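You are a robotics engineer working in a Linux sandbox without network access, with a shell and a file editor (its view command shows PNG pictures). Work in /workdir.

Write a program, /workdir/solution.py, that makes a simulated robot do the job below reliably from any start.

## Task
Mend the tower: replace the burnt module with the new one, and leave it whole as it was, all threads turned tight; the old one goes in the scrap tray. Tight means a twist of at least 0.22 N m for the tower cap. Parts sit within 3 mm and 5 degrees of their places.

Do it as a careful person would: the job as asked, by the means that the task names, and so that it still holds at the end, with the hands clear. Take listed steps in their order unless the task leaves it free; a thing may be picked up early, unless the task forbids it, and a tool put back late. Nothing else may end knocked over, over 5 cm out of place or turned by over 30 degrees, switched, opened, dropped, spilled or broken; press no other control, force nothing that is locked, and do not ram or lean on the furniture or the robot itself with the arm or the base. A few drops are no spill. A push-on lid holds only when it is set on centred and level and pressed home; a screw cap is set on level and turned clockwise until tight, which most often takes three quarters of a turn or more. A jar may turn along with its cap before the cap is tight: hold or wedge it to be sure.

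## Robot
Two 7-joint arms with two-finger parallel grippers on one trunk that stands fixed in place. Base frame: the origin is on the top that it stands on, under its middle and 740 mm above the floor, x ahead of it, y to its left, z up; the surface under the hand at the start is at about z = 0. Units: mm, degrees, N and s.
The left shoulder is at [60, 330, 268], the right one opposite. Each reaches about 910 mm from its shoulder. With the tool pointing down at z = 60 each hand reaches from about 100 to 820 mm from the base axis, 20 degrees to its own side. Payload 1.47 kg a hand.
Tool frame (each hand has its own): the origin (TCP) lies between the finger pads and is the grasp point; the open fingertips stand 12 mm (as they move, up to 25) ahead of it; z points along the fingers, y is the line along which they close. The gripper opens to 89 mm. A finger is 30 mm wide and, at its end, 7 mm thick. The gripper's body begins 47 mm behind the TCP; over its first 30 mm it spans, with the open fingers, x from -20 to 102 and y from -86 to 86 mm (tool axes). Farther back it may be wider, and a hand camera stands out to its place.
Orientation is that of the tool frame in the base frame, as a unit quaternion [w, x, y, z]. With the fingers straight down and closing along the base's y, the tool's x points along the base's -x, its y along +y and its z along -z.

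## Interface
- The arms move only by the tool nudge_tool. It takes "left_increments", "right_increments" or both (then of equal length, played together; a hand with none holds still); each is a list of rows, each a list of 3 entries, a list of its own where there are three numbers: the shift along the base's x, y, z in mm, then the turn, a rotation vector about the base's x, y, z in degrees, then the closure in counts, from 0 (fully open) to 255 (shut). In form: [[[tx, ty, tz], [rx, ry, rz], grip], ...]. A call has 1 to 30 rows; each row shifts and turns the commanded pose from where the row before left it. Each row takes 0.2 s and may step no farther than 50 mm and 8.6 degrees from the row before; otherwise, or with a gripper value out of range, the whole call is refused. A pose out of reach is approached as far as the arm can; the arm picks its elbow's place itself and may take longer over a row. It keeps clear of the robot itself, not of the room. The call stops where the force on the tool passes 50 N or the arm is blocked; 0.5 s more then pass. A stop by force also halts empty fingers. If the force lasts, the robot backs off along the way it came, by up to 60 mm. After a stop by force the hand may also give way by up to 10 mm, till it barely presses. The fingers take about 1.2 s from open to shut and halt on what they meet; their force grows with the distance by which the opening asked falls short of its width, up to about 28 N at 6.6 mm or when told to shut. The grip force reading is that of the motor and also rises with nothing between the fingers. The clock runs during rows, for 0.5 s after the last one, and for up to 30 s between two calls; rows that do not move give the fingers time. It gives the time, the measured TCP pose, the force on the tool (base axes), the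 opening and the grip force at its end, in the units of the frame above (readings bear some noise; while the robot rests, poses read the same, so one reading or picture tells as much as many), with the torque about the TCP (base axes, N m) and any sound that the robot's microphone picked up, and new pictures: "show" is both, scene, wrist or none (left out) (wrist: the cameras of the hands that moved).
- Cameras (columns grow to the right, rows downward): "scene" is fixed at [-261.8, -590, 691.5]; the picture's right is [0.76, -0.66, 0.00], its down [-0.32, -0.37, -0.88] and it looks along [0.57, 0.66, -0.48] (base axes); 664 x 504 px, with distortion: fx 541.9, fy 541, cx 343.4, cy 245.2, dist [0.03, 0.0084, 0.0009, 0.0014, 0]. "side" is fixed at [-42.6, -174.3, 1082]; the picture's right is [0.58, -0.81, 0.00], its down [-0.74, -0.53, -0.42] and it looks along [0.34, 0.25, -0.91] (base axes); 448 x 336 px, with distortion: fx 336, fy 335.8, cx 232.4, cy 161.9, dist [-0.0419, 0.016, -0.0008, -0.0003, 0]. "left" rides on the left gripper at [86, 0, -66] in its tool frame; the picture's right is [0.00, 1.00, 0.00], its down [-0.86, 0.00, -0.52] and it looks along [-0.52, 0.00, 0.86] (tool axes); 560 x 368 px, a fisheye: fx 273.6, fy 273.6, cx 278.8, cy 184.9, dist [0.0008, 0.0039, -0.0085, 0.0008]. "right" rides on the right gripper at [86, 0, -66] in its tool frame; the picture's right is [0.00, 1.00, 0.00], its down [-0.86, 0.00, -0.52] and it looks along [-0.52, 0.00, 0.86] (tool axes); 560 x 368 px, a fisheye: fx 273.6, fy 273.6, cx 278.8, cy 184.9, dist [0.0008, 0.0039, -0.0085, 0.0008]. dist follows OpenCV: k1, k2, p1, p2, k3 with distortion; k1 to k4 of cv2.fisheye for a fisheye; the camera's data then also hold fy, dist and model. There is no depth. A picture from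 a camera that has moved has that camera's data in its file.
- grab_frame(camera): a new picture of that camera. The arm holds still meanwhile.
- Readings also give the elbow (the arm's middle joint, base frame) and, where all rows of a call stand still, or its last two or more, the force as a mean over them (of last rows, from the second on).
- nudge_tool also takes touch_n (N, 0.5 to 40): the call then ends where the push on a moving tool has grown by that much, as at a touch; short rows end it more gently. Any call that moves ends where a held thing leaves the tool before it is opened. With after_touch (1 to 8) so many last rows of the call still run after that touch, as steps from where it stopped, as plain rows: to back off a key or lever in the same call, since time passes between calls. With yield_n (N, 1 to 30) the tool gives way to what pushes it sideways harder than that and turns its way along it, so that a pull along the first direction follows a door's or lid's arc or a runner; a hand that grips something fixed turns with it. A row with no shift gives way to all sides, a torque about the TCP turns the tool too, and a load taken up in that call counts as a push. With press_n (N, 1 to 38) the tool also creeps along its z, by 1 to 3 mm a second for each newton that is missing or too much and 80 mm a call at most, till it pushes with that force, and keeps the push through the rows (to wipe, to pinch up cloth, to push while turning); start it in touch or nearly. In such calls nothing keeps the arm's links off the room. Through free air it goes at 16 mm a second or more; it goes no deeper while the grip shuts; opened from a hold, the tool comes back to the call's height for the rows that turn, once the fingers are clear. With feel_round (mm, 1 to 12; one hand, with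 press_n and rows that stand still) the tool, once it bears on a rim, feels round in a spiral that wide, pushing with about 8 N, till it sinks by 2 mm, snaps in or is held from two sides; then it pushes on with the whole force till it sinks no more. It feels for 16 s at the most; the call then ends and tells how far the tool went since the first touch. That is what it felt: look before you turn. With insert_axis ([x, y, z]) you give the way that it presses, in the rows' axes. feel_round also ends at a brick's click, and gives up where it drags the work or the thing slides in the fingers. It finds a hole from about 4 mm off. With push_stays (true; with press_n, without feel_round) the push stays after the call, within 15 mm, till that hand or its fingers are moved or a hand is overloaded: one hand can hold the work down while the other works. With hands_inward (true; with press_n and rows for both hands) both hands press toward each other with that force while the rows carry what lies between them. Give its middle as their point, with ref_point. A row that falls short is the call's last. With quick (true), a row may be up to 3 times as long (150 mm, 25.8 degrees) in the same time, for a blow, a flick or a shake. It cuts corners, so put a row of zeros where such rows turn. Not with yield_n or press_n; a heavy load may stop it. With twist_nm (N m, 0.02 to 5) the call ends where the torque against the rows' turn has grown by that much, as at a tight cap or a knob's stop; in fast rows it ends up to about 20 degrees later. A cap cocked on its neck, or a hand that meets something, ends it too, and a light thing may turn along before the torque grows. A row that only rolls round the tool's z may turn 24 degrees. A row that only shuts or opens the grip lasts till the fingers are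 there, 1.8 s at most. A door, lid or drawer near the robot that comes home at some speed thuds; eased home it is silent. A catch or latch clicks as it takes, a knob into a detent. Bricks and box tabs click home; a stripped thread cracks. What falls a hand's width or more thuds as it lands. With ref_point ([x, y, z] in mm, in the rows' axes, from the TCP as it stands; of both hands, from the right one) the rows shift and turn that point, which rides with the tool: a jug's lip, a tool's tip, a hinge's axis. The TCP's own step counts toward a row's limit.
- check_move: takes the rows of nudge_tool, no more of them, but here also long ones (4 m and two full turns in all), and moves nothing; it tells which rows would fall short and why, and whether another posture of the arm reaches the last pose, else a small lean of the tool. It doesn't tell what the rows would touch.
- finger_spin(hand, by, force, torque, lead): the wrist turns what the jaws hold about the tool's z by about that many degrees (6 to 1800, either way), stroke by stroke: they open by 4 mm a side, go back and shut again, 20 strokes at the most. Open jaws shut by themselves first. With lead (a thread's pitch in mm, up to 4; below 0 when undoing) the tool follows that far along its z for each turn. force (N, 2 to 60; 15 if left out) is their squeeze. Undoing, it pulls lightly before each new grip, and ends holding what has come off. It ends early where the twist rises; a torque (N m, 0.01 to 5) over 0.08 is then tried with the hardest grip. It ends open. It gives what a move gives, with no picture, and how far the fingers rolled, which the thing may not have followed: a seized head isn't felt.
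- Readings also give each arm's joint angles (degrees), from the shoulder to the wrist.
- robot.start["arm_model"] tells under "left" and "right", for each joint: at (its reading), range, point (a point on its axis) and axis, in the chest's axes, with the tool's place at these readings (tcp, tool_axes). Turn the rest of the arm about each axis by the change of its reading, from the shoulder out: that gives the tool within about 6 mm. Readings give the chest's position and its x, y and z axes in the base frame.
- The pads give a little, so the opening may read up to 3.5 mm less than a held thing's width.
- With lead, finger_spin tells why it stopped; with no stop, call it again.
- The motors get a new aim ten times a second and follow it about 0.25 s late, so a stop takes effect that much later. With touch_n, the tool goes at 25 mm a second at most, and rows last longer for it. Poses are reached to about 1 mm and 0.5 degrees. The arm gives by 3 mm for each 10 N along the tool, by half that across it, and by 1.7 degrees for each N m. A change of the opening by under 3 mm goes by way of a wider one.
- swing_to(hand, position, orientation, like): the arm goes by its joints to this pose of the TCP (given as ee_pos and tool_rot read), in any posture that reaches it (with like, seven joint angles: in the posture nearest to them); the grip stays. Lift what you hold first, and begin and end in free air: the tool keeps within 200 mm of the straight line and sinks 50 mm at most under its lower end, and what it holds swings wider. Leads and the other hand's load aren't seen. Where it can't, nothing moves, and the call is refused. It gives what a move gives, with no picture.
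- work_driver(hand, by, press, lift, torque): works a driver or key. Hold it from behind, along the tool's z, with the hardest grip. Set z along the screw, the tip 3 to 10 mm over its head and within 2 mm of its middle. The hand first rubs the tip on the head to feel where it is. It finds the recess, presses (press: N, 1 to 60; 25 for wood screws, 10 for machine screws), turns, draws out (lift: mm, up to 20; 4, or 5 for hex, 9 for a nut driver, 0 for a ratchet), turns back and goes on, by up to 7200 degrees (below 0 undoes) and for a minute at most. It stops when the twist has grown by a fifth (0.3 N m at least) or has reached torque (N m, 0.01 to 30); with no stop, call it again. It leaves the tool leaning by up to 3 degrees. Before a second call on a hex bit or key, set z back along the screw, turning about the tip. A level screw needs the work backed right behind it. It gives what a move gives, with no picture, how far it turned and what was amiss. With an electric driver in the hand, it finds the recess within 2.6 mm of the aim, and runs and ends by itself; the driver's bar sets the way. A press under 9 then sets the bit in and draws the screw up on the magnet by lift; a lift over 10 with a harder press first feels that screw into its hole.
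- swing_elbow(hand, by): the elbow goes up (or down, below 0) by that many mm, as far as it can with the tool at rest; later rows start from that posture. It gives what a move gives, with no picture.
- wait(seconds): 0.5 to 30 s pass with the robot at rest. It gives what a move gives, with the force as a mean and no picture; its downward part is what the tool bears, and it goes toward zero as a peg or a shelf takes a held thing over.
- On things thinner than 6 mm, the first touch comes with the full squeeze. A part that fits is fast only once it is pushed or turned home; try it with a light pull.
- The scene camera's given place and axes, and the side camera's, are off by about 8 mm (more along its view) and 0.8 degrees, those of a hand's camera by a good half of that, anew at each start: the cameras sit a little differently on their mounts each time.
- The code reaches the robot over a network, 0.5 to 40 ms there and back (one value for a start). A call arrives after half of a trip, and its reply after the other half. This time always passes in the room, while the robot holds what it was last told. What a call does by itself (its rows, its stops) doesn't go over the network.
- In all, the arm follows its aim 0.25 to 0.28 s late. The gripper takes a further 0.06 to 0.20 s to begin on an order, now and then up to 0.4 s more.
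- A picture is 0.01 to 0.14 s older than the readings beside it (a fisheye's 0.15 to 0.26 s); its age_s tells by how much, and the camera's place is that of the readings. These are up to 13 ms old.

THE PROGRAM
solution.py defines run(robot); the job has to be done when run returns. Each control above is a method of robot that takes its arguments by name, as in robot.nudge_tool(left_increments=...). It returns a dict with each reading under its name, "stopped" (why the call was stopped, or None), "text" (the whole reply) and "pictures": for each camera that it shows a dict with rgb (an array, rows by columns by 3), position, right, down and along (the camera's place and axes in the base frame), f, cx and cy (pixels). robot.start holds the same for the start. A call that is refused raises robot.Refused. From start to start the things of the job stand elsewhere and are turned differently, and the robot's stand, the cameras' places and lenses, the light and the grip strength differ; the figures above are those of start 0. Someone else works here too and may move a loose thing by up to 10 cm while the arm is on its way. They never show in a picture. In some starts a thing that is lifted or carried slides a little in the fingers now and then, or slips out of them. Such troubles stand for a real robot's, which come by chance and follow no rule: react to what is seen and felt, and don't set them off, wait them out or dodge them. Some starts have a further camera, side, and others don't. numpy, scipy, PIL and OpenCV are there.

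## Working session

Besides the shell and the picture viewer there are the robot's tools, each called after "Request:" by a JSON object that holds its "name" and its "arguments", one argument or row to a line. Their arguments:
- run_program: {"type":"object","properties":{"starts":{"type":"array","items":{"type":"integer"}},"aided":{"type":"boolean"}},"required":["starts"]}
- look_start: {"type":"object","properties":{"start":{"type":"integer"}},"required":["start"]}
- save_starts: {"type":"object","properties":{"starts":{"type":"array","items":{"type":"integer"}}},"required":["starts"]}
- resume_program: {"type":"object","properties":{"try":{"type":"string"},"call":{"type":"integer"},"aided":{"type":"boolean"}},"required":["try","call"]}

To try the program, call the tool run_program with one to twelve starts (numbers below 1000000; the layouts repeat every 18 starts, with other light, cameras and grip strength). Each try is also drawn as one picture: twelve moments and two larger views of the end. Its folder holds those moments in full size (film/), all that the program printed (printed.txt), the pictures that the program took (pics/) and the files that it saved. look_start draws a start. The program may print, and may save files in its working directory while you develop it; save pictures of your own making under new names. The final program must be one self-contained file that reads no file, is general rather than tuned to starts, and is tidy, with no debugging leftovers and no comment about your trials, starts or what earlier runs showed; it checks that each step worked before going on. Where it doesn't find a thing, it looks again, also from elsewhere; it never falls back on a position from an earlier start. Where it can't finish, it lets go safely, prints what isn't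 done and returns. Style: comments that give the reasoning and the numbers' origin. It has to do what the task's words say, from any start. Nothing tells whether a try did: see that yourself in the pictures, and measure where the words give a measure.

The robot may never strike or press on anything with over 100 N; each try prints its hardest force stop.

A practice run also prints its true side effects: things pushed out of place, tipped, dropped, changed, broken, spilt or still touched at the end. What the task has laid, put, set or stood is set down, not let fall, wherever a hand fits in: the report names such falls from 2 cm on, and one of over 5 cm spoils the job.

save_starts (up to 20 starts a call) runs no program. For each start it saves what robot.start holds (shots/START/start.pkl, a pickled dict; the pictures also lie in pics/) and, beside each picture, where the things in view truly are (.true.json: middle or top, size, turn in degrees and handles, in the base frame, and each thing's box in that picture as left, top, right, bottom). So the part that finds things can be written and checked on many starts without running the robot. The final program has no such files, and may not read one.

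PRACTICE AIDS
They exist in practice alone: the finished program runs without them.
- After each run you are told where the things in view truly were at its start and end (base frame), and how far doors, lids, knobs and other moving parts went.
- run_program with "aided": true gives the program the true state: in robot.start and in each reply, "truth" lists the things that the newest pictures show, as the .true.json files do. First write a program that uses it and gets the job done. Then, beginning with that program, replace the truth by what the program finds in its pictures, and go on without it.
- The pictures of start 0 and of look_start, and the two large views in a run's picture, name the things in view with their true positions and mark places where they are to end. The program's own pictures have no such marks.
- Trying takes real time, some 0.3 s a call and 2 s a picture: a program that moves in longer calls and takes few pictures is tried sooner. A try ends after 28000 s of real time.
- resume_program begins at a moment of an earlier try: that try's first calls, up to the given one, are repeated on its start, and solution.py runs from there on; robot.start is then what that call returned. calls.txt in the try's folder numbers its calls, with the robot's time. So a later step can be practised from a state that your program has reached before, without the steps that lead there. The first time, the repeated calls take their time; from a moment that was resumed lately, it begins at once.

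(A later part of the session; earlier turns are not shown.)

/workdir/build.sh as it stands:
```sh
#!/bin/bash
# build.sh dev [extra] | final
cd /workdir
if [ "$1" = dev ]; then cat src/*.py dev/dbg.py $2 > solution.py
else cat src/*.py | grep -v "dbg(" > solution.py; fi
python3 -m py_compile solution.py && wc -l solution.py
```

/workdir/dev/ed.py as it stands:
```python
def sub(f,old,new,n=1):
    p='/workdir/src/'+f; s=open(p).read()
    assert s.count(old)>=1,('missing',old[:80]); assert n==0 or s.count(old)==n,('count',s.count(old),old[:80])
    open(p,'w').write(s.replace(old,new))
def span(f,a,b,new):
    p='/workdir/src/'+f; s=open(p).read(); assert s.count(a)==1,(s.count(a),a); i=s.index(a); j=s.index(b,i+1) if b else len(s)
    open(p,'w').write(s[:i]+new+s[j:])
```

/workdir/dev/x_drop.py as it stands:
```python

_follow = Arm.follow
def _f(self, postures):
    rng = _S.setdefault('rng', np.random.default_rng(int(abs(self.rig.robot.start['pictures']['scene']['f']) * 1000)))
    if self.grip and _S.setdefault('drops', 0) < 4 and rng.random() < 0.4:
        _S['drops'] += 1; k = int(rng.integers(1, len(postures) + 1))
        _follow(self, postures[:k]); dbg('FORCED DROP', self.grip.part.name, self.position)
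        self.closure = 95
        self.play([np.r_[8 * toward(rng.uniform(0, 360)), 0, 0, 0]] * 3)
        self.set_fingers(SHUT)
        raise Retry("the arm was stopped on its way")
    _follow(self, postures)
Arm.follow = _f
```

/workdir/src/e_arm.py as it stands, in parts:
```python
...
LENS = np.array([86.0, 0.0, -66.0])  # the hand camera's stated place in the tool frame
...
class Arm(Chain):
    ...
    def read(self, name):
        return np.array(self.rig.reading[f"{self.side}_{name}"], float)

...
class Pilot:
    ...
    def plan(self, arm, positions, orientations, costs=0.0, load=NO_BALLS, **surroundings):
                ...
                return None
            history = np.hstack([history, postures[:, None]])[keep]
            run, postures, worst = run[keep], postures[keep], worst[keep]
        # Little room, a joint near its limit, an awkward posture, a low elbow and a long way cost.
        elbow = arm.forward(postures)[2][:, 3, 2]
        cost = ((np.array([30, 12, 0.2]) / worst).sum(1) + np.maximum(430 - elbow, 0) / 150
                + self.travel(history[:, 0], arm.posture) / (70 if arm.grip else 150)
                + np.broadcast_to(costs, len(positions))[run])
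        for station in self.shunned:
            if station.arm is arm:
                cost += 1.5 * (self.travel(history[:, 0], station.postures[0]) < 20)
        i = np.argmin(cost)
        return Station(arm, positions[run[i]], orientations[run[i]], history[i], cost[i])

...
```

View /workdir/v/m.png

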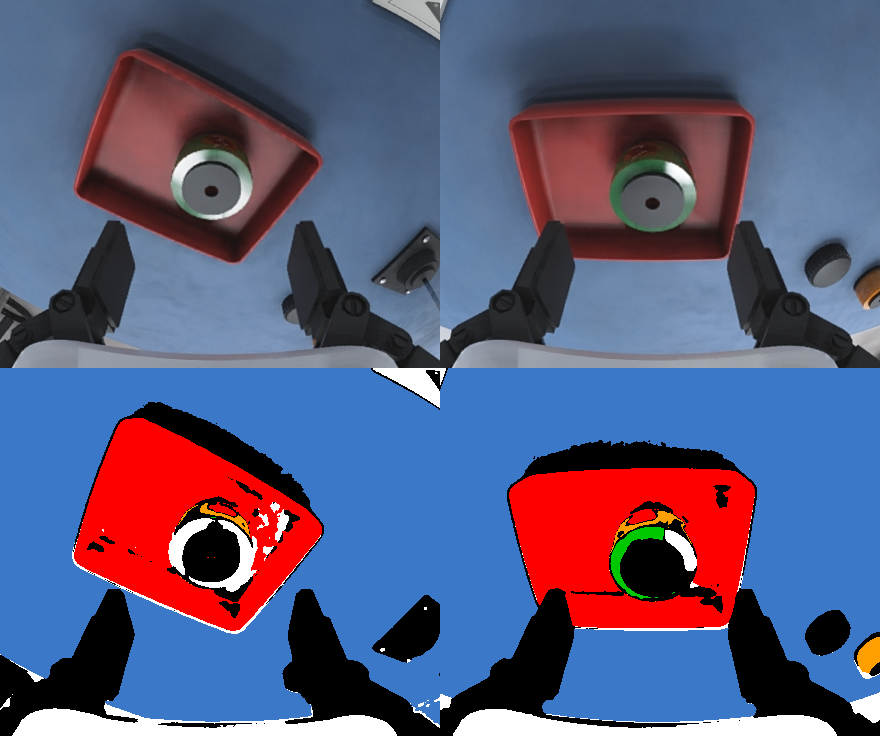

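```bash
cd /workdir && cat > /tmp/e11.py <<'EOF'
exec(open('/workdir/dev/ed.py').read())
sub('e_arm.py','''        for station in self.shunned:
            if station.arm is arm:
''','''        lenses = positions[run, 0] + orientations[run, 0] @ LENS
        for station in self.shunned:  # the fault may have been the posture, or glare in that view
            lens = station.positions[0] + station.orientations[0] @ LENS
            cost += 0.4 * (np.linalg.norm(lenses - lens, axis=1) < 40)
            if station.arm is arm:
''')
EOF
python3 /tmp/e11.py; sed -i 's/k = int(rng.integers(1, len(postures) + 1))/z = self.forward(postures)[0][:, 2] ** 2; k = 1 + int(rng.choice(len(z), p=z \/ z.sum()))/' dev/x_drop.py; ./build.sh dev dev/x_drop.py
```

```text
2002 solution.py
```

Request:
{"name": "run_program", "arguments": {
  "starts": [1,4,5,9,10,12,14,15],
  "aided": true
}}

```text
start 1: the program ran to its end; ended at 826 s after 515 calls; force stops 0; side effects: none; picture: runs/029_start1/film.png
truly, at the start (base frame, mm): new module middle [217.0, -253.0, 19.0], turned -165.0 degrees; orange module middle [210.0, -50.0, 72.0], turned -90.0 degrees; red module middle [210.0, -50.0, 104.0], turned -90.0 degrees; tower cap middle [210.0, -50.0, 128.0], turned -90.0 degrees; burnt module middle [210.0, -50.0, 41.0], turned -90.0 degrees; scrap top [200.0, 240.0, 4.0], turned -90.0 degrees; tower leaflet middle [521.0, -108.0, 133.0], turned -108.0 degrees
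truly, at the end (base frame, mm): new module middle [210.0, -50.0, 41.0], turned 167.0 degrees; orange module middle [211.0, -50.0, 72.0], turned -9.0 degrees; red module middle [211.0, -50.0, 104.0], turned 147.0 degrees; tower cap middle [210.0, -50.0, 128.0], turned 31.0 degrees; burnt module middle [205.0, 246.0, 23.0], turned -170.0 degrees; scrap top [200.0, 240.0, 4.0], turned -90.0 degrees; scrap tray middle [200.0, 240.0, 15.0], turned -90.0 degrees; notebook middle [370.0, -600.0, 7.0], turned -96.0 degrees
Trying again: the new module has moved.
Trying again: the arm was stopped on its way.
Trying again: the arm was stopped on its way.
Trying again: no hand can get at the orange module.
Trying again: the arm was stopped on its way.
Trying again: the arm was stopped on its way.
Trying again: the red module has moved.
The tower is mended.
sim 826 s, 515 calls, real 702 s, cpu 81 s

start 4: the program ran to its end; ended at 309 s after 166 calls; force stops 0; side effects: none; picture: runs/029_start4/film.png
truly, at the start (base frame, mm): new module middle [201.0, -23.0, 19.0], turned 163.0 degrees; orange module middle [260.0, 200.0, 72.0], turned -90.0 degrees; red module middle [260.0, 200.0, 104.0], turned -90.0 degrees; tower cap middle [260.0, 200.0, 128.0], turned -90.0 degrees; burnt module middle [260.0, 200.0, 41.0], turned -90.0 degrees; scrap top [250.0, 490.0, 4.0], turned -90.0 degrees; hard hat middle [480.0, 720.0, 70.0], turned -70.0 degrees; scrap tray middle [250.0, 490.0, 15.0], turned -90.0 degrees; tower leaflet middle [537.0, 174.0, 133.0], turned -73.0 degrees
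truly, at the end (base frame, mm): new module middle [201.0, -23.0, 19.0], turned 163.0 degrees; orange module middle [260.0, 200.0, 73.0], turned -90.0 degrees; red module middle [260.0, 200.0, 105.0], turned -90.0 degrees; tower cap middle [331.0, 143.0, 11.0], turned 100.0 degrees; burnt module middle [260.0, 200.0, 41.0], turned -90.0 degrees; scrap top [250.0, 490.0, 4.0], turned -90.0 degrees; tower leaflet middle [537.0, 174.0, 133.0], turned -73.0 degrees; notebook middle [420.0, -350.0, 7.0], turned -96.0 degrees
Trying again: the arm was stopped on its way.
Stopped: the cap cannot be found. Not done: unscrew the cap; take off the red module; take off the orange module; put the burnt module in the scrap tray; fit the new module; put the orange module back; put the red module back; screw the cap on tight; look the finished work over.
sim 309 s, 166 calls, real 310 s, cpu 64 s

start 5: the program ran to its end; ended at 1184 s after 767 calls; force stops 0; side effects: none; picture: runs/029_start5/film.png
truly, at the start (base frame, mm): new module middle [343.0, -76.0, 19.0], turned -83.0 degrees; orange module middle [210.0, 200.0, 72.0], turned -90.0 degrees; red module middle [210.0, 200.0, 104.0], turned -90.0 degrees; tower cap middle [210.0, 200.0, 128.0], turned -90.0 degrees; burnt module middle [210.0, 200.0, 41.0], turned -90.0 degrees; scrap top [200.0, 490.0, 4.0], turned -90.0 degrees; tower leaflet middle [541.0, 278.0, 133.0], turned -89.0 degrees; hard hat middle [430.0, 720.0, 70.0], turned -70.0 degrees; scrap tray middle [200.0, 490.0, 15.0], turned -90.0 degrees
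truly, at the end (base frame, mm): new module middle [210.0, 200.0, 41.0], turned 23.0 degrees; orange module middle [209.0, 200.0, 72.0], turned -85.0 degrees; red module middle [209.0, 200.0, 104.0], turned -95.0 degrees; tower cap middle [210.0, 200.0, 128.0], turned 132.0 degrees; burnt module middle [210.0, 491.0, 23.0], turned -40.0 degrees; scrap top [200.0, 490.0, 4.0], turned -90.0 degrees; scrap tray middle [200.0, 490.0, 15.0], turned -90.0 degrees; tower leaflet middle [541.0, 278.0, 133.0], turned -89.0 degrees; hard hat middle [430.0, 720.0, 70.0], turned -70.0 degrees
Trying again: the new module has moved.
Trying again: the arm was stopped on its way.
Trying again: the arm was stopped on its way.
Trying again: the arm was stopped on its way.
Trying again: no hand can get at the red module.
Trying again: the arm was stopped on its way.
Trying again: the red module is not in the fingers.
Trying again: the cap did not go over the rod.
The tower is mended.
sim 1184 s, 767 calls, real 1100 s, cpu 92 s

start 9: the program ran to its end; ended at 970 s after 554 calls; force stops 0; side effects: st scrap was pushed out of place; picture: runs/029_start9/film.png
truly, at the start (base frame, mm): new module middle [195.0, 69.0, 19.0], turned 109.0 degrees; orange module middle [260.0, 200.0, 72.0], turned -90.0 degrees; red module middle [260.0, 200.0, 104.0], turned -90.0 degrees; tower cap middle [260.0, 200.0, 128.0], turned -90.0 degrees; burnt module middle [260.0, 200.0, 41.0], turned -90.0 degrees; scrap top [250.0, 490.0, 4.0], turned -90.0 degrees; tower leaflet middle [502.0, 143.0, 133.0], turned -85.0 degrees; scrap tray middle [250.0, 490.0, 15.0], turned -90.0 degrees
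truly, at the end (base frame, mm): new module middle [195.0, 69.0, 19.0], turned 109.0 degrees; orange module middle [101.0, 149.0, 19.0], turned 170.0 degrees; red module middle [305.0, -47.0, 19.0], turned -160.0 degrees; tower cap middle [233.0, 122.0, 11.0], turned 61.0 degrees; burnt module middle [178.0, -54.0, 31.0], turned 98.0 degrees; scrap top [225.0, -47.0, 24.0], turned -129.0 degrees; hard hat middle [480.0, 720.0, 70.0], turned -70.0 degrees; tower leaflet middle [502.0, 143.0, 133.0], turned -85.0 degrees
Trying again: the arm was stopped on its way.
Trying again: there is no level way to that place.
Trying again: the arm was stopped on its way.
Trying again: there is no level way to that place.
Trying again: there is no level way to that place.
Trying again: the arm was stopped on its way.
Trying again: there is no level way to that place.
Trying again: there is no level way to that place.
Trying again: the arm was stopped on its way.
Trying again: the burnt module did not come to rest at the height expected.
Trying again: there is no level way to that place.
Trying again: there is no level way to that place.
Trying again: the burnt module is not where it was.
Trying again: what seemed to be the burnt module is something else.
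Stopped: the burnt module cannot be found. Not done: put the burnt module in the scrap tray; fit the new module; put the orange module back; put the red module back; screw the cap on tight; look the finished work over.
sim 970 s, 551 calls, real 926 s, cpu 183 s

start 10: the program ran to its end; ended at 789 s after 475 calls; force stops 0; side effects: none; picture: runs/029_start10/film.png
truly, at the start (base frame, mm): new module middle [316.0, 192.0, 19.0], turned 140.0 degrees; orange module middle [210.0, 250.0, 72.0], turned -90.0 degrees; red module middle [210.0, 250.0, 104.0], turned -90.0 degrees; tower cap middle [210.0, 250.0, 128.0], turned -90.0 degrees; burnt module middle [210.0, 250.0, 41.0], turned -90.0 degrees; scrap top [200.0, 540.0, 4.0], turned -90.0 degrees; tower leaflet middle [493.0, 382.0, 133.0], turned -84.0 degrees; scrap tray middle [200.0, 540.0, 15.0], turned -90.0 degrees
truly, at the end (base frame, mm): new module middle [210.0, 250.0, 41.0], turned 149.0 degrees; orange module middle [210.0, 251.0, 73.0], turned -143.0 degrees; red module middle [210.0, 251.0, 105.0], turned -95.0 degrees; tower cap middle [266.0, 41.0, 11.0], turned -22.0 degrees; burnt module middle [199.0, 539.0, 23.0], turned -50.0 degrees; scrap top [200.0, 540.0, 4.0], turned -90.0 degrees; tower leaflet middle [493.0, 382.0, 133.0], turned -84.0 degrees
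Trying again: the arm was stopped on its way.
Trying again: the arm was stopped on its way.
Trying again: the arm was stopped on its way.
Trying again: no hand can get at the cap.
Trying again: no hand can get at the cap.
Trying again: no hand can get at the cap.
Trying again: no hand can get at the cap.
Trying again: no hand can get at the cap.
Trying again: no hand can get at the cap.
Trying again: no hand can get at the cap.
Trying again: no hand can get at the cap.
Trying again: no hand can get at the cap.
Trying again: no hand can get at the cap.
Trying again: no hand can get at the cap.
Trying again: no hand can get at the cap.
Trying again: no hand can get at the cap.
Trying again: no hand can get at the cap.
Stopped: fifteen attempts at one step failed. Not done: screw the cap on tight; look the finished work over.
sim 789 s, 475 calls, real 643 s, cpu 83 s

start 12: the program ran to its end; ended at 1065 s after 691 calls; force stops 0; side effects: none; picture: runs/029_start12/film.png
truly, at the start (base frame, mm): new module middle [227.0, 180.0, 19.0], turned 147.0 degrees; orange module middle [400.0, 40.0, 72.0], turned 180.0 degrees; red module middle [400.0, 40.0, 104.0], turned -180.0 degrees; tower cap middle [400.0, 40.0, 128.0], turned -180.0 degrees; burnt module middle [400.0, 40.0, 41.0], turned 180.0 degrees; scrap top [690.0, 50.0, 4.0], turned 180.0 degrees; tower leaflet middle [438.0, -135.0, 133.0], turned -176.0 degrees
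truly, at the end (base frame, mm): new module middle [401.0, 40.0, 41.0], turned -112.0 degrees; orange module middle [401.0, 39.0, 72.0], turned 130.0 degrees; red module middle [400.0, 39.0, 104.0], turned 131.0 degrees; tower cap middle [400.0, 40.0, 128.0], turned -68.0 degrees; burnt module middle [689.0, 50.0, 23.0], turned -105.0 degrees; scrap top [690.0, 49.0, 4.0], turned 180.0 degrees; tower leaflet middle [438.0, -135.0, 133.0], turned -176.0 degrees
Trying again: the arm was stopped on its way.
Trying again: the arm was stopped on its way.
Trying again: the arm was stopped on its way.
The tower is mended.
sim 1065 s, 691 calls, real 947 s, cpu 95 s

start 14: the program ran to its end; ended at 1292 s after 755 calls; force stops 0; side effects: st scrap was pushed out of place; picture: runs/029_start14/film.png
truly, at the start (base frame, mm): new module middle [269.0, -293.0, 19.0], turned 88.0 degrees; orange module middle [160.0, -200.0, 72.0], turned -90.0 degrees; red module middle [160.0, -200.0, 104.0], turned -90.0 degrees; tower cap middle [160.0, -200.0, 128.0], turned -90.0 degrees; burnt module middle [160.0, -200.0, 41.0], turned -90.0 degrees; scrap top [150.0, 90.0, 4.0], turned -90.0 degrees; tower leaflet middle [451.0, -314.0, 133.0], turned -84.0 degrees; scrap tray middle [150.0, 90.0, 15.0], turned -90.0 degrees; hard hat middle [380.0, 320.0, 70.0], turned -70.0 degrees
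truly, at the end (base frame, mm): new module middle [159.0, -200.0, 41.0], turned -127.0 degrees; orange module middle [160.0, -201.0, 73.0], turned -14.0 degrees; red module middle [159.0, -201.0, 105.0], turned 57.0 degrees; tower cap middle [254.0, -100.0, 11.0], turned 73.0 degrees; burnt module middle [194.0, -46.0, 28.0], turned 137.0 degrees; scrap top [202.0, -98.0, 17.0], turned -117.0 degrees; tower leaflet middle [451.0, -314.0, 133.0], turned -84.0 degrees; scrap tray middle [200.0, -97.0, 28.0], turned -117.0 degrees; notebook middle [320.0, -750.0, 7.0], turned -96.0 degrees
Trying again: the arm was stopped on its way.
Trying again: the arm was stopped on its way.
Trying again: the arm was stopped on its way.
Trying again: the left arm would fall short from this posture.
Trying again: the left arm would fall short from this posture.
Trying again: the robot refused the way.
Trying again: there is no place in reach for the burnt module.
Trying again: there is no level way to that place.
Trying again: there is no place in reach for the burnt module.
Trying again: the arm was stopped on its way.
Trying again: there is no level way to that place.
Trying again: there is no level way to that place.
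Trying again: the right arm found no clear route.
Trying again: the robot refused the way.
Trying again: the hand met something on its way down to the cap.
Trying again: the hand met something on its way down to the cap.
Trying again: the cap has moved.
Trying again: the hand met something on its way down to the cap.
Trying again: the cap is not where it was.
Trying again: no hand can get at the cap.
Trying again: no hand can get at the cap.
Trying again: no hand can get at the cap.
Trying again: no hand can get at the cap.
Trying again: no hand can get at the cap.
Trying again: no hand can get at the cap.
Trying again: no hand can get at the cap.
Trying again: no hand can get at the cap.
Trying again: no hand can get at the cap.
Trying again: no hand can get at the cap.
Stopped: fifteen attempts at one step failed. Not done: screw the cap on tight; look the finished work over.
sim 1292 s, 739 calls, real 1237 s, cpu 224 s

start 15: the program ran to its end; ended at 735 s after 468 calls; force stops 0; side effects: none; picture: runs/029_start15/film.png
truly, at the start (base frame, mm): new module middle [191.0, 68.0, 19.0], turned -92.0 degrees; orange module middle [210.0, 150.0, 72.0], turned -90.0 degrees; red module middle [210.0, 150.0, 104.0], turned -90.0 degrees; tower cap middle [210.0, 150.0, 128.0], turned -90.0 degrees; burnt module middle [210.0, 150.0, 41.0], turned -90.0 degrees; scrap top [200.0, 440.0, 4.0], turned -90.0 degrees; tower leaflet middle [518.0, 87.0, 133.0], turned -71.0 degrees; scrap tray middle [200.0, 440.0, 15.0], turned -90.0 degrees; hard hat middle [430.0, 670.0, 70.0], turned -70.0 degrees
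truly, at the end (base frame, mm): new module middle [209.0, 150.0, 41.0], turned -32.0 degrees; orange module middle [209.0, 150.0, 73.0], turned -170.0 degrees; red module middle [-74.0, 98.0, 19.0], turned -134.0 degrees; tower cap middle [299.0, -50.0, 11.0], turned 153.0 degrees; burnt module middle [189.0, 439.0, 23.0], turned -14.0 degrees; scrap top [200.0, 440.0, 4.0], turned -90.0 degrees; scrap tray middle [200.0, 440.0, 15.0], turned -90.0 degrees
Trying again: the arm was stopped on its way.
Trying again: the arm was stopped on its way.
Trying again: the red module is not in the fingers.
Trying again: the arm was stopped on its way.
Trying again: what seemed to be the red module is something else.
Trying again: the arm was stopped on its way.
Trying again: no hand can get at the red module.
Trying again: no hand can get at the red module.
Trying again: no hand can get at the red module.
Trying again: no hand can get at the red module.
Trying again: no hand can get at the red module.
Trying again: no hand can get at the red module.
Trying again: no hand can get at the red module.
Trying again: no hand can get at the red module.
Trying again: no hand can get at the red module.
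Trying again: no hand can get at the red module.
Stopped: fifteen attempts at one step failed. Not done: put the red module back; screw the cap on tight; look the finished work over.
sim 735 s, 466 calls, real 611 s, cpu 86 s
```

```bash
cd /workdir; ls; ls runs | tail -20; wc -l src/*.py; cat dev/lg.sh; cat dev/ev.sh; cat build.sh
```

```text
__pycache__
build.sh
dev
dump.py
mont.py
pics
runs
shots
solution.py
src
src_v1
start0
v
024_start231
025_start200
026_start0
026_start10
026_start11
026_start12
026_start17
026_start2
026_start7
026_start8
027_start2
028_start200
029_start1
029_start10
029_start12
029_start14
029_start15
029_start4
029_start5
029_start9
   93 src/a_head.py
  371 src/b_see.py
  105 src/c_body.py
  119 src/d_room.py
  437 src/e_arm.py
  273 src/f_eyes.py
  484 src/g_job.py
 1882 total
#!/bin/bash
# short log: run [pattern to drop]
grep -v "swing\|follow\|undo\|PRINT Trying\|${2:-zzzz}" /workdir/runs/$1/log.txt | sed 's/np.float64//g; s/array//g; s/  */ /g' | cut -c1-${W:-150}
#!/bin/bash
# events of runs: prefix
for d in /workdir/runs/$1_start*; do echo "== $d  follows $(grep -c follow $d/log.txt) strays>20 $(grep follow $d/log.txt | awk '$NF>20' | wc -l) max $(grep follow $d/log.txt | awk '{print $NF}' | sort -n | tail -1) refused $(grep -c REFUSED $d/log.txt) short $(grep -c SHORT $d/log.txt)"
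grep -h "FORCED\|found again\|STOP\|SLID\|twists\|SOUND\|felt\|RETRY" $d/log.txt | grep -v "was refused\|it sank and" | sed 's/  */ /g; s/\(felt [^]]*]\).*/\1/; s/; the commanded.*//' | cut -c1-${W:-130}; done
#!/bin/bash
# build.sh dev [extra] | final
cd /workdir
if [ "$1" = dev ]; then cat src/*.py dev/dbg.py $2 > solution.py
else cat src/*.py | grep -v "dbg(" > solution.py; fi
python3 -m py_compile solution.py && wc -l solution.py
```

```bash
cd /workdir; cat src/g_job.py
```

```text
# ------------------------------------------------------------------------------ the job

TIGHT = 0.38         # well over the 0.22 N m asked, and short of where the fingers slip (0.55)
TIGHT_ENOUGH = 0.30  # for fingers that slip sooner: the 0.22 and the readings' noise
CAP_LOOSE = THREAD_TURNS * THREAD_PITCH  # how high over its seat the cap rests before it bites
STROKE_STEP = 30.0   # degrees between the poses at which a turning stroke is checked for room
LOW_GRIP = 28.5      # the TCP over the table; a leaning fingertip's corner is 27.5 mm lower
HIGH_GRIP = 36.0     # the fingertips clear the tower's plate, and the knuckles the tray's rim


@dataclass
class Grip:
    """How a part sits in a hand: its foot and axis in the tool frame."""
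    part: Part
    foot: np.ndarray
    axis: np.ndarray
    width: float = 2 * RADIUS
    slid: bool = False  # then it is not known well enough to go over the rod
    patience: int = 2   # how often to plan anew before carrying it any way but level

    @classmethod
    def planned(cls, part, lean, tilt=0):
        """The grip of a hand with some lean on a part that rests with some tilt."""
        rise, ahead = LOW_GRIP, -LOW_GRIP if tilt == 90 else lean / 8
        if not lean and not tilt:  # the palm has to stay above the rod
            rise = np.clip(PALM_STOP + 4 - part.seat, FINGERTIP + 3, HIGH_GRIP)
        to_tool = hand_axes(0.0, lean).T
        return cls(part, to_tool @ [ahead, 0, part.rest(tilt) - rise],
                   to_tool @ turn([0, tilt, 0]) @ UP)

    @property
    def lean(self):
        """The hand's lean that would hold the part upright."""
        return (np.degrees(np.arctan2(-self.axis[0], -self.axis[2])) + 100) % 360 - 100

    @property
    def tilt(self):
        """The least tilt that the part can be set down with; it settles from 15 degrees off."""
        return int(np.clip(90 * np.ceil((self.lean - MOST_LEAN - 15) / 90), 0, 180))

    def hand_axes(self, heading, tilt):
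        return hand_axes(heading, min(self.lean - tilt, MOST_LEAN))

    def close_on(self, foot, axis):
        """The pads centre the part and stand it along themselves; the rest stays as it was."""
        self.foot, self.axis = foot * [1, 0, 1], unit(axis * [1, 0, 1])

    @property
    def balls(self):
        half = self.part.height / 2
        return np.array([[*(self.foot + half * self.axis), np.hypot(RADIUS, half)]])


class ShiftGrip(Grip):
    """A grip that only serves to lay a part, which has rolled against something, elsewhere.

    With a yaw of 90 degrees either way, the fingers take it by its flat ends. These hold
    even near the top, so the fingertips can stay above the tray's rim.
    """
    lean = tilt = 90

    def __init__(self, part, yaw, slant):
        self.offset = hand_axes(yaw, slant)
        width, rise = 2 * RADIUS, HIGH_GRIP
        if yaw % 180:
            width, rise = part.height, TRAY_SIZE[2] + FINGERTIP + 2.5
        foot = np.array([-part.height / 2, 0, RADIUS - rise])
        super().__init__(part, foot @ self.offset, self.offset[0], width)

    def hand_axes(self, heading, tilt):
        return turn(np.multiply.outer(heading, UP)) @ self.offset

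    def close_on(self, foot, axis):
        self.foot[::2] = foot[::2]


class Job(Scout):
    """Moves the parts about."""
    tight = False  # whether the cap has been screwed home

    # -------------------------------------------------------------------------- planning

    def station(self, arm, grip, place, feet, costs=0.0, tilt=0, heading=None):
        """How an arm can go straight down with a grip till the foot is at one of some points."""
        part = grip.part
        if place == "rod" and part is self.cap:
            return self.stroke_station(arm, grip) if abs(grip.lean) < 5 else None
        if place == "rod" and grip.lean < LEAN - 6 and feet[0][2] + grip.foot[2] < PALM_STOP:
            return None
        headings = np.arange(0, 360, 10.0 if len(feet) == 1 else 30.0)
        if heading is not None:
            headings = np.array([heading])
        orientations = np.tile(grip.hand_axes(headings, tilt), (len(feet), 1, 1))
        lowest = np.repeat(feet, len(headings), 0) - orientations @ grip.foot
        depth = ROD_TOP + 35 - feet[0][2] if place == "rod" else 65
        lifts = np.linspace(depth, 0, 2 + int(depth / 35))[:, None] * UP
        return self.pilot.plan(
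            arm, lowest[:, None] + lifts, np.repeat(orientations[:, None], len(lifts), 1),
            np.repeat(np.broadcast_to(costs, len(feet)), len(headings)),
            ignored=(part, "rod") if place == "rod" else (part,))

    def stroke_station(self, arm, grip):
        """Down onto the cap and clockwise from there, for as long a stroke as there is room."""
        headings, stations = np.arange(0, 360, 10.0), []
        for sweep in (240, 180, 120, 90, 60):
            turns = np.r_[0, np.arange(0, sweep + 1, STROKE_STEP), sweep]
            heights = np.r_[ROD_TOP + 35, np.full(len(turns) - 2, self.cap.seat), ROD_TOP + 35]
            positions = self.room.tower + (heights + grip.foot[2])[:, None] * UP
            orientations = np.stack([hand_axes(headings - turned) for turned in turns], 1)
            stations.append(self.pilot.plan(arm, np.tile(positions, (len(headings), 1, 1)),
                                            orientations, 180 / sweep, ignored=("rod",)))
            if stations[-1] and stations[-1].cost < 5:
                break
        return cheapest(stations)

    def free_spots(self, near, count):
        """Places of bare table with room round them, the best first, and what each costs."""
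        room = self.room
        cells = FLOOR[::10, ::10].reshape(-1, 3)
        spaces = [ndimage.distance_transform_edt(room.bare)[::10, ::10].ravel() * CELL,
                  box_distance(cells - room.tray, room.tray_yaw)]
        spaces += [flat_distance(cells, middle) - radius for middle, radius, _ in room.posts(())]
        space = np.min(spaces, axis=0)
        costs = (flat_distance(cells, near) / 200 + np.maximum(80 - space, 0) / 20
                 + np.maximum(200 - room.inland(cells), 0) / 150)
        # Near its base an arm is cramped, a leaning hand needs room behind the new module, and
        # the red module would be hard to see if it slipped into the red tray.
        shy = [(arm.shoulder, 220) for arm in self.arms] + [(self.new.foot, 160), (room.tray, 200)]
        for point, radius in shy:
            costs += np.maximum(radius - flat_distance(cells, point), 0) / 60
        best = [i for i in np.argsort(costs) if space[i] > RADIUS + 15][:count]
        if not best:
            raise Trouble("there is no free place on the table")
        return cells[best], costs[best]

    def destination(self, arm, grip, goal):
        """A station that puts a part upright at its goal, or None."""
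        room = self.room
        if grip.tilt:
            return None
        if goal == "rod":
            return self.station(arm, grip, goal, [at_height(room.tower, grip.part.seat)])
        if goal == "tray":  # the middle, or 20 mm from it
            offsets = np.vstack([np.zeros(3), 20 * toward(room.tray_yaw + np.arange(0, 360, 90.0))])
            return self.station(arm, grip, goal, room.tray + TRAY_FLOOR * UP + offsets,
                                [0, 1, 1, 1, 1])
        return self.station(arm, grip, goal, *self.free_spots(grip.part.foot, 16))

    def ways(self, part, tilt):
        """The arms and grips that a part can be taken with, the arm at work first.

        A fallen part is taken leaning far back: leaning forward then rights it by 90 degrees.
        """
        arms = self.arm, self.pilot.other(self.arm)
        leans = {0: [0, LEAN], 90: [LEAN - 90], 180: [LEAN - 90, 0]}[tilt]
        return ([(arm, Grip.planned(part, lean, tilt)) for arm in arms for lean in leans]
                + [(arm, ShiftGrip(part, yaw, slant)) for arm in arms if tilt == 90
                   for yaw in range(0, 360, 90) for slant in (0, LEAN, -LEAN)])

    def choose_arm(self):
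        """Begin with the arm that has the least trouble with the hardest places."""
        def trouble(arm):
            low = Grip.planned(self.new, LEAN)
            stations = [self.destination(arm, Grip.planned(self.cap, 0), "rod"),
                        self.destination(arm, low, "rod"), self.destination(arm, low, "tray"),
                        self.station(arm, low, "table", [self.new.foot])]
            dbg('arm', arm.side, [s and round(s.cost, 1) for s in stations])
            return sum(min(station.cost, worst) if station else worst
                       for station, worst in zip(stations, (30, 30, 7, 7)))
        self.arm = min(self.arms, key=trouble)

    def handover(self, grip, goal):
        """Where to set a part down so that another grip, or the other hand, can take it on."""
        part, tilt, stations = grip.part, grip.tilt, []
        ways = self.ways(part, tilt)
        onward = [(arm, after) for arm, after in ways
                  if after.tilt < tilt or self.destination(arm, after, goal)]
        spots, costs = self.free_spots(part.foot, 60)
        for index in (*range(6), *range(6, len(spots), 4))[:len(spots)]:
            feet = [spots[index] + part.rest(tilt) * UP]
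            there = cheapest([self.station(*way, "table", feet, costs[index], tilt)
                              for way in (onward or ways)[:3]])
            if there:
                stations.append(self.station(self.arm, grip, "table", feet, there.cost, tilt,
                                             there.heading if tilt == 90 else None))
                if stations[-1] and stations[-1].cost < 8:
                    break
        return cheapest(stations)

    # -------------------------------------------------------------------------- handling

    def persist(self, step, *arguments):
        """Run a step; after a setback free the hands and try afresh, if possible another way."""
        for _ in range(15):
            try:
                return step(*arguments)
            except Retry as setback:
                print(f"Trying again: {setback}.")
                self.pilot.shunned += filter(None, [self.pilot.latest])
                self.free_hands()
        raise Trouble("fifteen attempts at one step failed")

    def free_hands(self):
        with suppress(Retry):
            if self.arm.grip:
                self.check_hold()
        for arm in self.arms:
            if not arm.grip and arm.closure == SHUT:
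                arm.set_fingers(AJAR)
            arm.rise()
            if not arm.grip:
                arm.set_fingers(OPEN)

    def give_up(self):
        """Leave nothing in a hand: set it on a free place, or failing that, where the hand is."""
        with suppress(Trouble):
            if self.arm.grip:
                self.persist(self.bring, self.arm.grip.part, "table")
        if self.arm.grip:
            self.arm.lower(self.arm.position[2])
            self.arm.grip = None
        self.free_hands()

    def bring(self, part, goal):
        """Get a part from wherever it is to the "table", the "tray" or its seat on the "rod"."""
        for _ in range(12):
            if part.place == "lost":
                self.find_again(part)
            if part.place == "hand":
                self.put(goal)
            elif self.arrived(part, goal):
                return
            else:
                part.fell = False
                self.take(part, goal)
        raise Retry(f"the {part.name} has been moved about without getting there")

    def arrived(self, part, goal):
        """What merely fell into its last place is taken up once more and set down properly."""
        if part.place != goal or part.fell and goal != "table":
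            return False
        return goal != "rod" or (self.tight if part is self.cap else part.foot[2] <= part.seat)

    def take(self, part, goal):
        """Pick a part up, if possible in a way that also serves to put it where it is to go."""
        options, heading = [], azimuth_of(part.axis) if part.tilt == 90 else None
        for arm, grip in self.ways(part, part.tilt):
            station = self.station(arm, grip, part.place, [part.foot], 0, part.tilt, heading)
            if station:
                onward = self.destination(arm, grip, goal)
                # Leaning costs a little, changing arms more, leaving the part fallen a lot.
                fuss = grip.lean / LEAN + 2 * (arm is not self.arm) + grip.tilt / 10
                cost = station.cost + fuss + (onward.cost if onward else 12)
                options.append((cost, station, grip))
                dbg('way', part.name, arm.side, grip.lean, station.cost, onward and onward.cost)
                if cost < 9:  # good enough
                    break
        if not options:
            self.explore(part.foot)  # it may be only unseen space that is in the way
            raise Retry(f"no hand can get at the {part.name}")
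        _, station, grip = min(options, key=lambda option: option[0])
        arm = self.arm = station.arm
        if arm.mount is None:
            self.calibrate(part)
            return
        self.pilot.arrive(station)
        if part is self.cap and part.place == "rod":
            self.unscrew(station, grip)
        else:
            self.grasp(station.orientations[0], grip)
        self.check_hold()
        stopped = arm.rise()
        self.check_hold()
        if stopped:
            raise Retry(f"the {part.name} caught as it was lifted")

    def grasp(self, orientation, grip):
        arm, part = self.arm, grip.part
        loose = part.place != "rod"
        if loose and self.refresh(part) > 10:
            raise Retry(f"the {part.name} has moved")
        foot, axis = part.foot, part.axis  # a picture from above places it best
        target = foot - orientation @ grip.foot
        arm.settle(at_height(target, arm.clear_height - 15), orientation, 1.5)
        if arm.lower(arm.position[2] - target[2]):
            raise Retry(f"the hand met something on its way down to the {part.name}")
        if loose and self.refresh(part) > 5:
            raise Retry(f"the {part.name} has moved")
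        arm.settle(target, orientation, 0.5)
        grip.close_on((foot - arm.position) @ arm.orientation, axis @ arm.orientation)
        arm.set_fingers(SHUT)
        arm.grip, part.place = grip, "hand"

    def put(self, goal):
        """Carry the held part to its goal, or to a place on the table from which it can go on."""
        grip, room = self.arm.grip, self.room
        self.has_slid(self.arm.view())
        station = None if goal == "rod" and grip.slid else self.destination(self.arm, grip, goal)
        if station is None:
            station, goal = self.handover(grip, goal), "table"
        if station is None:
            raise Retry(f"there is no place in reach for the {grip.part.name}")
        foot = station.positions[-1] + station.orientations[-1] @ grip.foot
        self.pilot.arrive(station)
        view = self.arm.view()
        if self.has_slid(view):  # the plan no longer fits
            return
        if goal == "tray":
            score, middle, _ = spot_tray(view)
            dbg('tray', score, middle, room.tray)
            if score < 0.3 or flat_distance(middle, room.tray) > 15:
                self.find_tray()
                if flat_distance(foot, room.tray) > 22:
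                    return
                self.pilot.arrive(station)
        if goal != "rod":
            self.set_down(foot, station.orientations[0])
        elif grip.part is self.cap:
            self.screw_on(station, grip.hand_axes(station.heading, 0))
        else:
            self.slide_on(station.orientations[0])

    def set_down(self, foot, orientation):
        """Lower the held part till it is felt to rest, let go, and see that it stands."""
        arm, grip, part = self.arm, self.arm.grip, self.arm.grip.part
        arm.settle(foot + 50 * UP - orientation @ grip.foot, orientation, 2.0)
        touched = (arm.lower(self.check_hold() - foot[2], beyond=11, touch=4)
                   or arm.lower(0, beyond=part.height, touch=4))
        early = self.check_hold() - foot[2]
        dbg('set down', part.name, early, arm.read('ft_force'))
        if early > 11 or not touched:
            # Something lies there, or the part hangs lower than thought: allow for both.
            self.room.bare &= flat_distance(FLOOR, foot) > 10
            grip.foot, grip.slid = grip.foot - max(early, 0) * UP @ orientation, True
            raise Retry(f"the {part.name} did not come to rest at the height expected")
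        axis = toward(azimuth_of(part.axis)) if grip.tilt == 90 else np.sign(part.axis[2]) * UP
        self.note_part(part, at_height(part.foot, foot[2]), axis)
        arm.grip = None
        self.free_hands()
        self.refresh(part)

    def find_rod(self, orientation, depth):
        """Lower the held part over the rod's tip till its foot is down to a height.

        The bore leaves about 1 mm of play; with a greater error the hand feels for it.
        """
        arm, part = self.arm, self.arm.grip.part
        over_tip = at_height(self.room.tower, ROD_TOP + 3)
        arm.settle(over_tip - orientation @ arm.grip.foot, orientation)
        dbg(self.check_hold(), 'over rod', part.foot - self.room.tower)
        arm.lower(0, beyond=self.check_hold() - depth + 6, touch=4)
        dbg(self.check_hold(), 'on rod', part.foot - self.room.tower, arm.read('ft_force'))
        for _ in range(2):
            if self.check_hold() > depth:
                arm.play([np.zeros(6)] * 2, press_n=6, feel_round=5, insert_axis=[0, 0, -1])
                dbg(self.check_hold(), 'felt', part.foot - self.room.tower, self.rig.reading['text'][-300:])
        if self.check_hold() > depth:
            arm.grip.slid = True  # so it is set down and taken anew
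            raise Retry(f"the {part.name} did not go over the rod")

    def slide_on(self, orientation):
        arm, part = self.arm, self.arm.grip.part
        self.find_rod(orientation, 113)  # a bore that is off catches at 127 or, less so, at 118
        line = arm.position
        for _ in range(6):
            arm.lower(self.check_hold() - part.seat, beyond=6, touch=5)
            dbg(self.check_hold(), 'slide', part.foot - self.room.tower, arm.read('ft_force'), self.rig.reading['stopped'])
            if self.check_hold() < part.seat + 2:
                break
            arm.go(at_height(line, arm.position[2] + 2))  # it binds: ease it and go on
        if self.check_hold() > part.seat + 8:
            arm.grip.slid = True
            raise Retry(f"the {part.name} does not slide down the rod")
        self.leave_on_rod(part)

    def leave_on_rod(self, part):
        """Let go and see how high the part sits, before the hand moves and its errors change."""
        self.arm.set_fingers(OPEN)
        self.arm.grip, part.place = None, "lost"
        self.spot_on_rod(self.arm.view(), part)
        self.arm.rise()

    # -------------------------------------------------------------------------- the thread

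    def regrip_cap(self, orientation, back):
        """Let go of the cap, turn back, and take it again, centred."""
        arm, cap = self.arm, self.cap
        arm.set_fingers(AJAR)
        arm.roll(back)
        arm.settle(cap.foot + Grip.planned(cap, 0).foot[2] * UP, orientation, 0.7)
        arm.set_fingers(SHUT)
        if not arm.holds(2 * RADIUS):
            cap.place = "lost"
            raise Retry("the cap is not in the fingers")

    def unscrew(self, station, grip):
        """Turn the cap anticlockwise stroke by stroke, till a light pull lifts it."""
        arm, cap, sweep = self.arm, self.cap, STROKE_STEP * (len(station.positions) - 3)
        self.tight = False
        if arm.lower(arm.position[2] - cap.foot[2] - grip.foot[2]):
            raise Retry("the hand met something on its way down to the cap")
        total, turned, free = 0.0, sweep, cap.seat + CAP_LOOSE + 0.1
        while total < 360 * (THREAD_TURNS + 3):
            self.regrip_cap(station.orientations[-1], -turned)
            turned = arm.roll(sweep, THREAD_PITCH)
            total += max(turned, 15)
            cap.foot[2] = min(cap.foot[2] + turned / 360 * THREAD_PITCH, free)
            dbg('undo', turned, cap.foot[2], arm.position, arm.read('ft_force'), arm.posture)
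            if cap.foot[2] >= free and not arm.go(arm.position + 14 * UP, pace=1.5, touch_n=8):
                arm.grip, cap.place = grip, "hand"
                return
        raise Trouble("the cap does not come off")

    def screw_on(self, station, orientation):
        """Set the cap on its thread and turn it clockwise, stroke by stroke, till it is tight."""
        arm, cap, sweep = self.arm, self.cap, STROKE_STEP * (len(station.positions) - 3)
        idle = arm.twist(4)
        self.find_rod(orientation, cap.seat + CAP_LOOSE + 2)
        arm.grip, cap.place, cap.axis = None, "rod", UP
        cap.foot = at_height(self.room.tower, cap.seat + CAP_LOOSE)
        total = turned = 0.0
        snug = False
        while total < 360 * (THREAD_TURNS + 2) and not self.tight:
            if total:
                self.regrip_cap(station.orientations[0], turned)
            if snug:
                turned = self.tighten(idle)
            else:
                turned = arm.roll(-sweep, THREAD_PITCH, twist_nm=0.15)
            snug = self.rig.reading["stopped"] or arm.twist() - idle > 0.15
            total += max(turned, 5)
            cap.foot[2] = max(cap.seat + CAP_LOOSE - total / 360 * THREAD_PITCH, cap.seat)
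            dbg('do up', turned, total, arm.twist() - idle, arm.position, arm.read('ft_force'), self.rig.reading['stopped'])
        self.leave_on_rod(cap)
        # A cap that binds early, or stands high, is cocked; it comes off again for a fresh start.
        self.tight &= total > 360 * (THREAD_TURNS - 1) and cap.foot[2] < cap.seat + 2

    def tighten(self, idle):
        """Turn the snug cap on in small steps till it is tight; tells how far the hand turned.

        The twist grows by 0.016 N m a degree. A clamped hand trembles, so single readings fall
        short; but none can be higher than what the thread resists with. Two high ones are proof.
        """
        turned, twists = 0.0, [0.0, 0.0]
        while turned < 55 and len(twists) < 15 and sorted(twists)[-2] < TIGHT:
            turned += self.arm.roll(-5)
            twists.append(self.arm.twist() - idle)
        dbg('twists', np.array(twists[2:]))
        self.tight = sorted(twists)[-2] > TIGHT_ENOUGH
        return turned

    def inspect(self):
        """Step back, which clears the hands, and see that all is still where it belongs."""
        self.bring(self.burnt, "tray")
        self.look(self.burnt.centre)
        self.refresh(self.burnt)
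        self.bring(self.burnt, "tray")
        shape = stack_shape(self.on_rod())
        self.search("whole tower", lambda view: spot_tower(view, shape), near=self.room.tower)


def run(robot):
    job = Job(robot)
    steps = [("find the tower, the new module and the scrap tray", job.survey),
             ("choose an arm", job.choose_arm),
             ("unscrew the cap", job.bring, job.cap, "table"),
             ("take off the red module", job.bring, job.red, "table"),
             ("take off the orange module", job.bring, job.orange, "table"),
             ("put the burnt module in the scrap tray", job.bring, job.burnt, "tray"),
             ("fit the new module", job.bring, job.new, "rod"),
             ("put the orange module back", job.bring, job.orange, "rod"),
             ("put the red module back", job.bring, job.red, "rod"),
             ("screw the cap on tight", job.bring, job.cap, "rod"),
             ("look the finished work over", job.inspect)]
    for index, (_, *step) in enumerate(steps):
        try:
            dbg('==', steps[index][0])
            job.persist(*step)
        except Trouble as trouble:
            job.give_up()
            print(f"Stopped: {trouble}. Not done: {'; '.join(name for name, *_ in steps[index:])}.")
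            return
    print("The tower is mended.")
```

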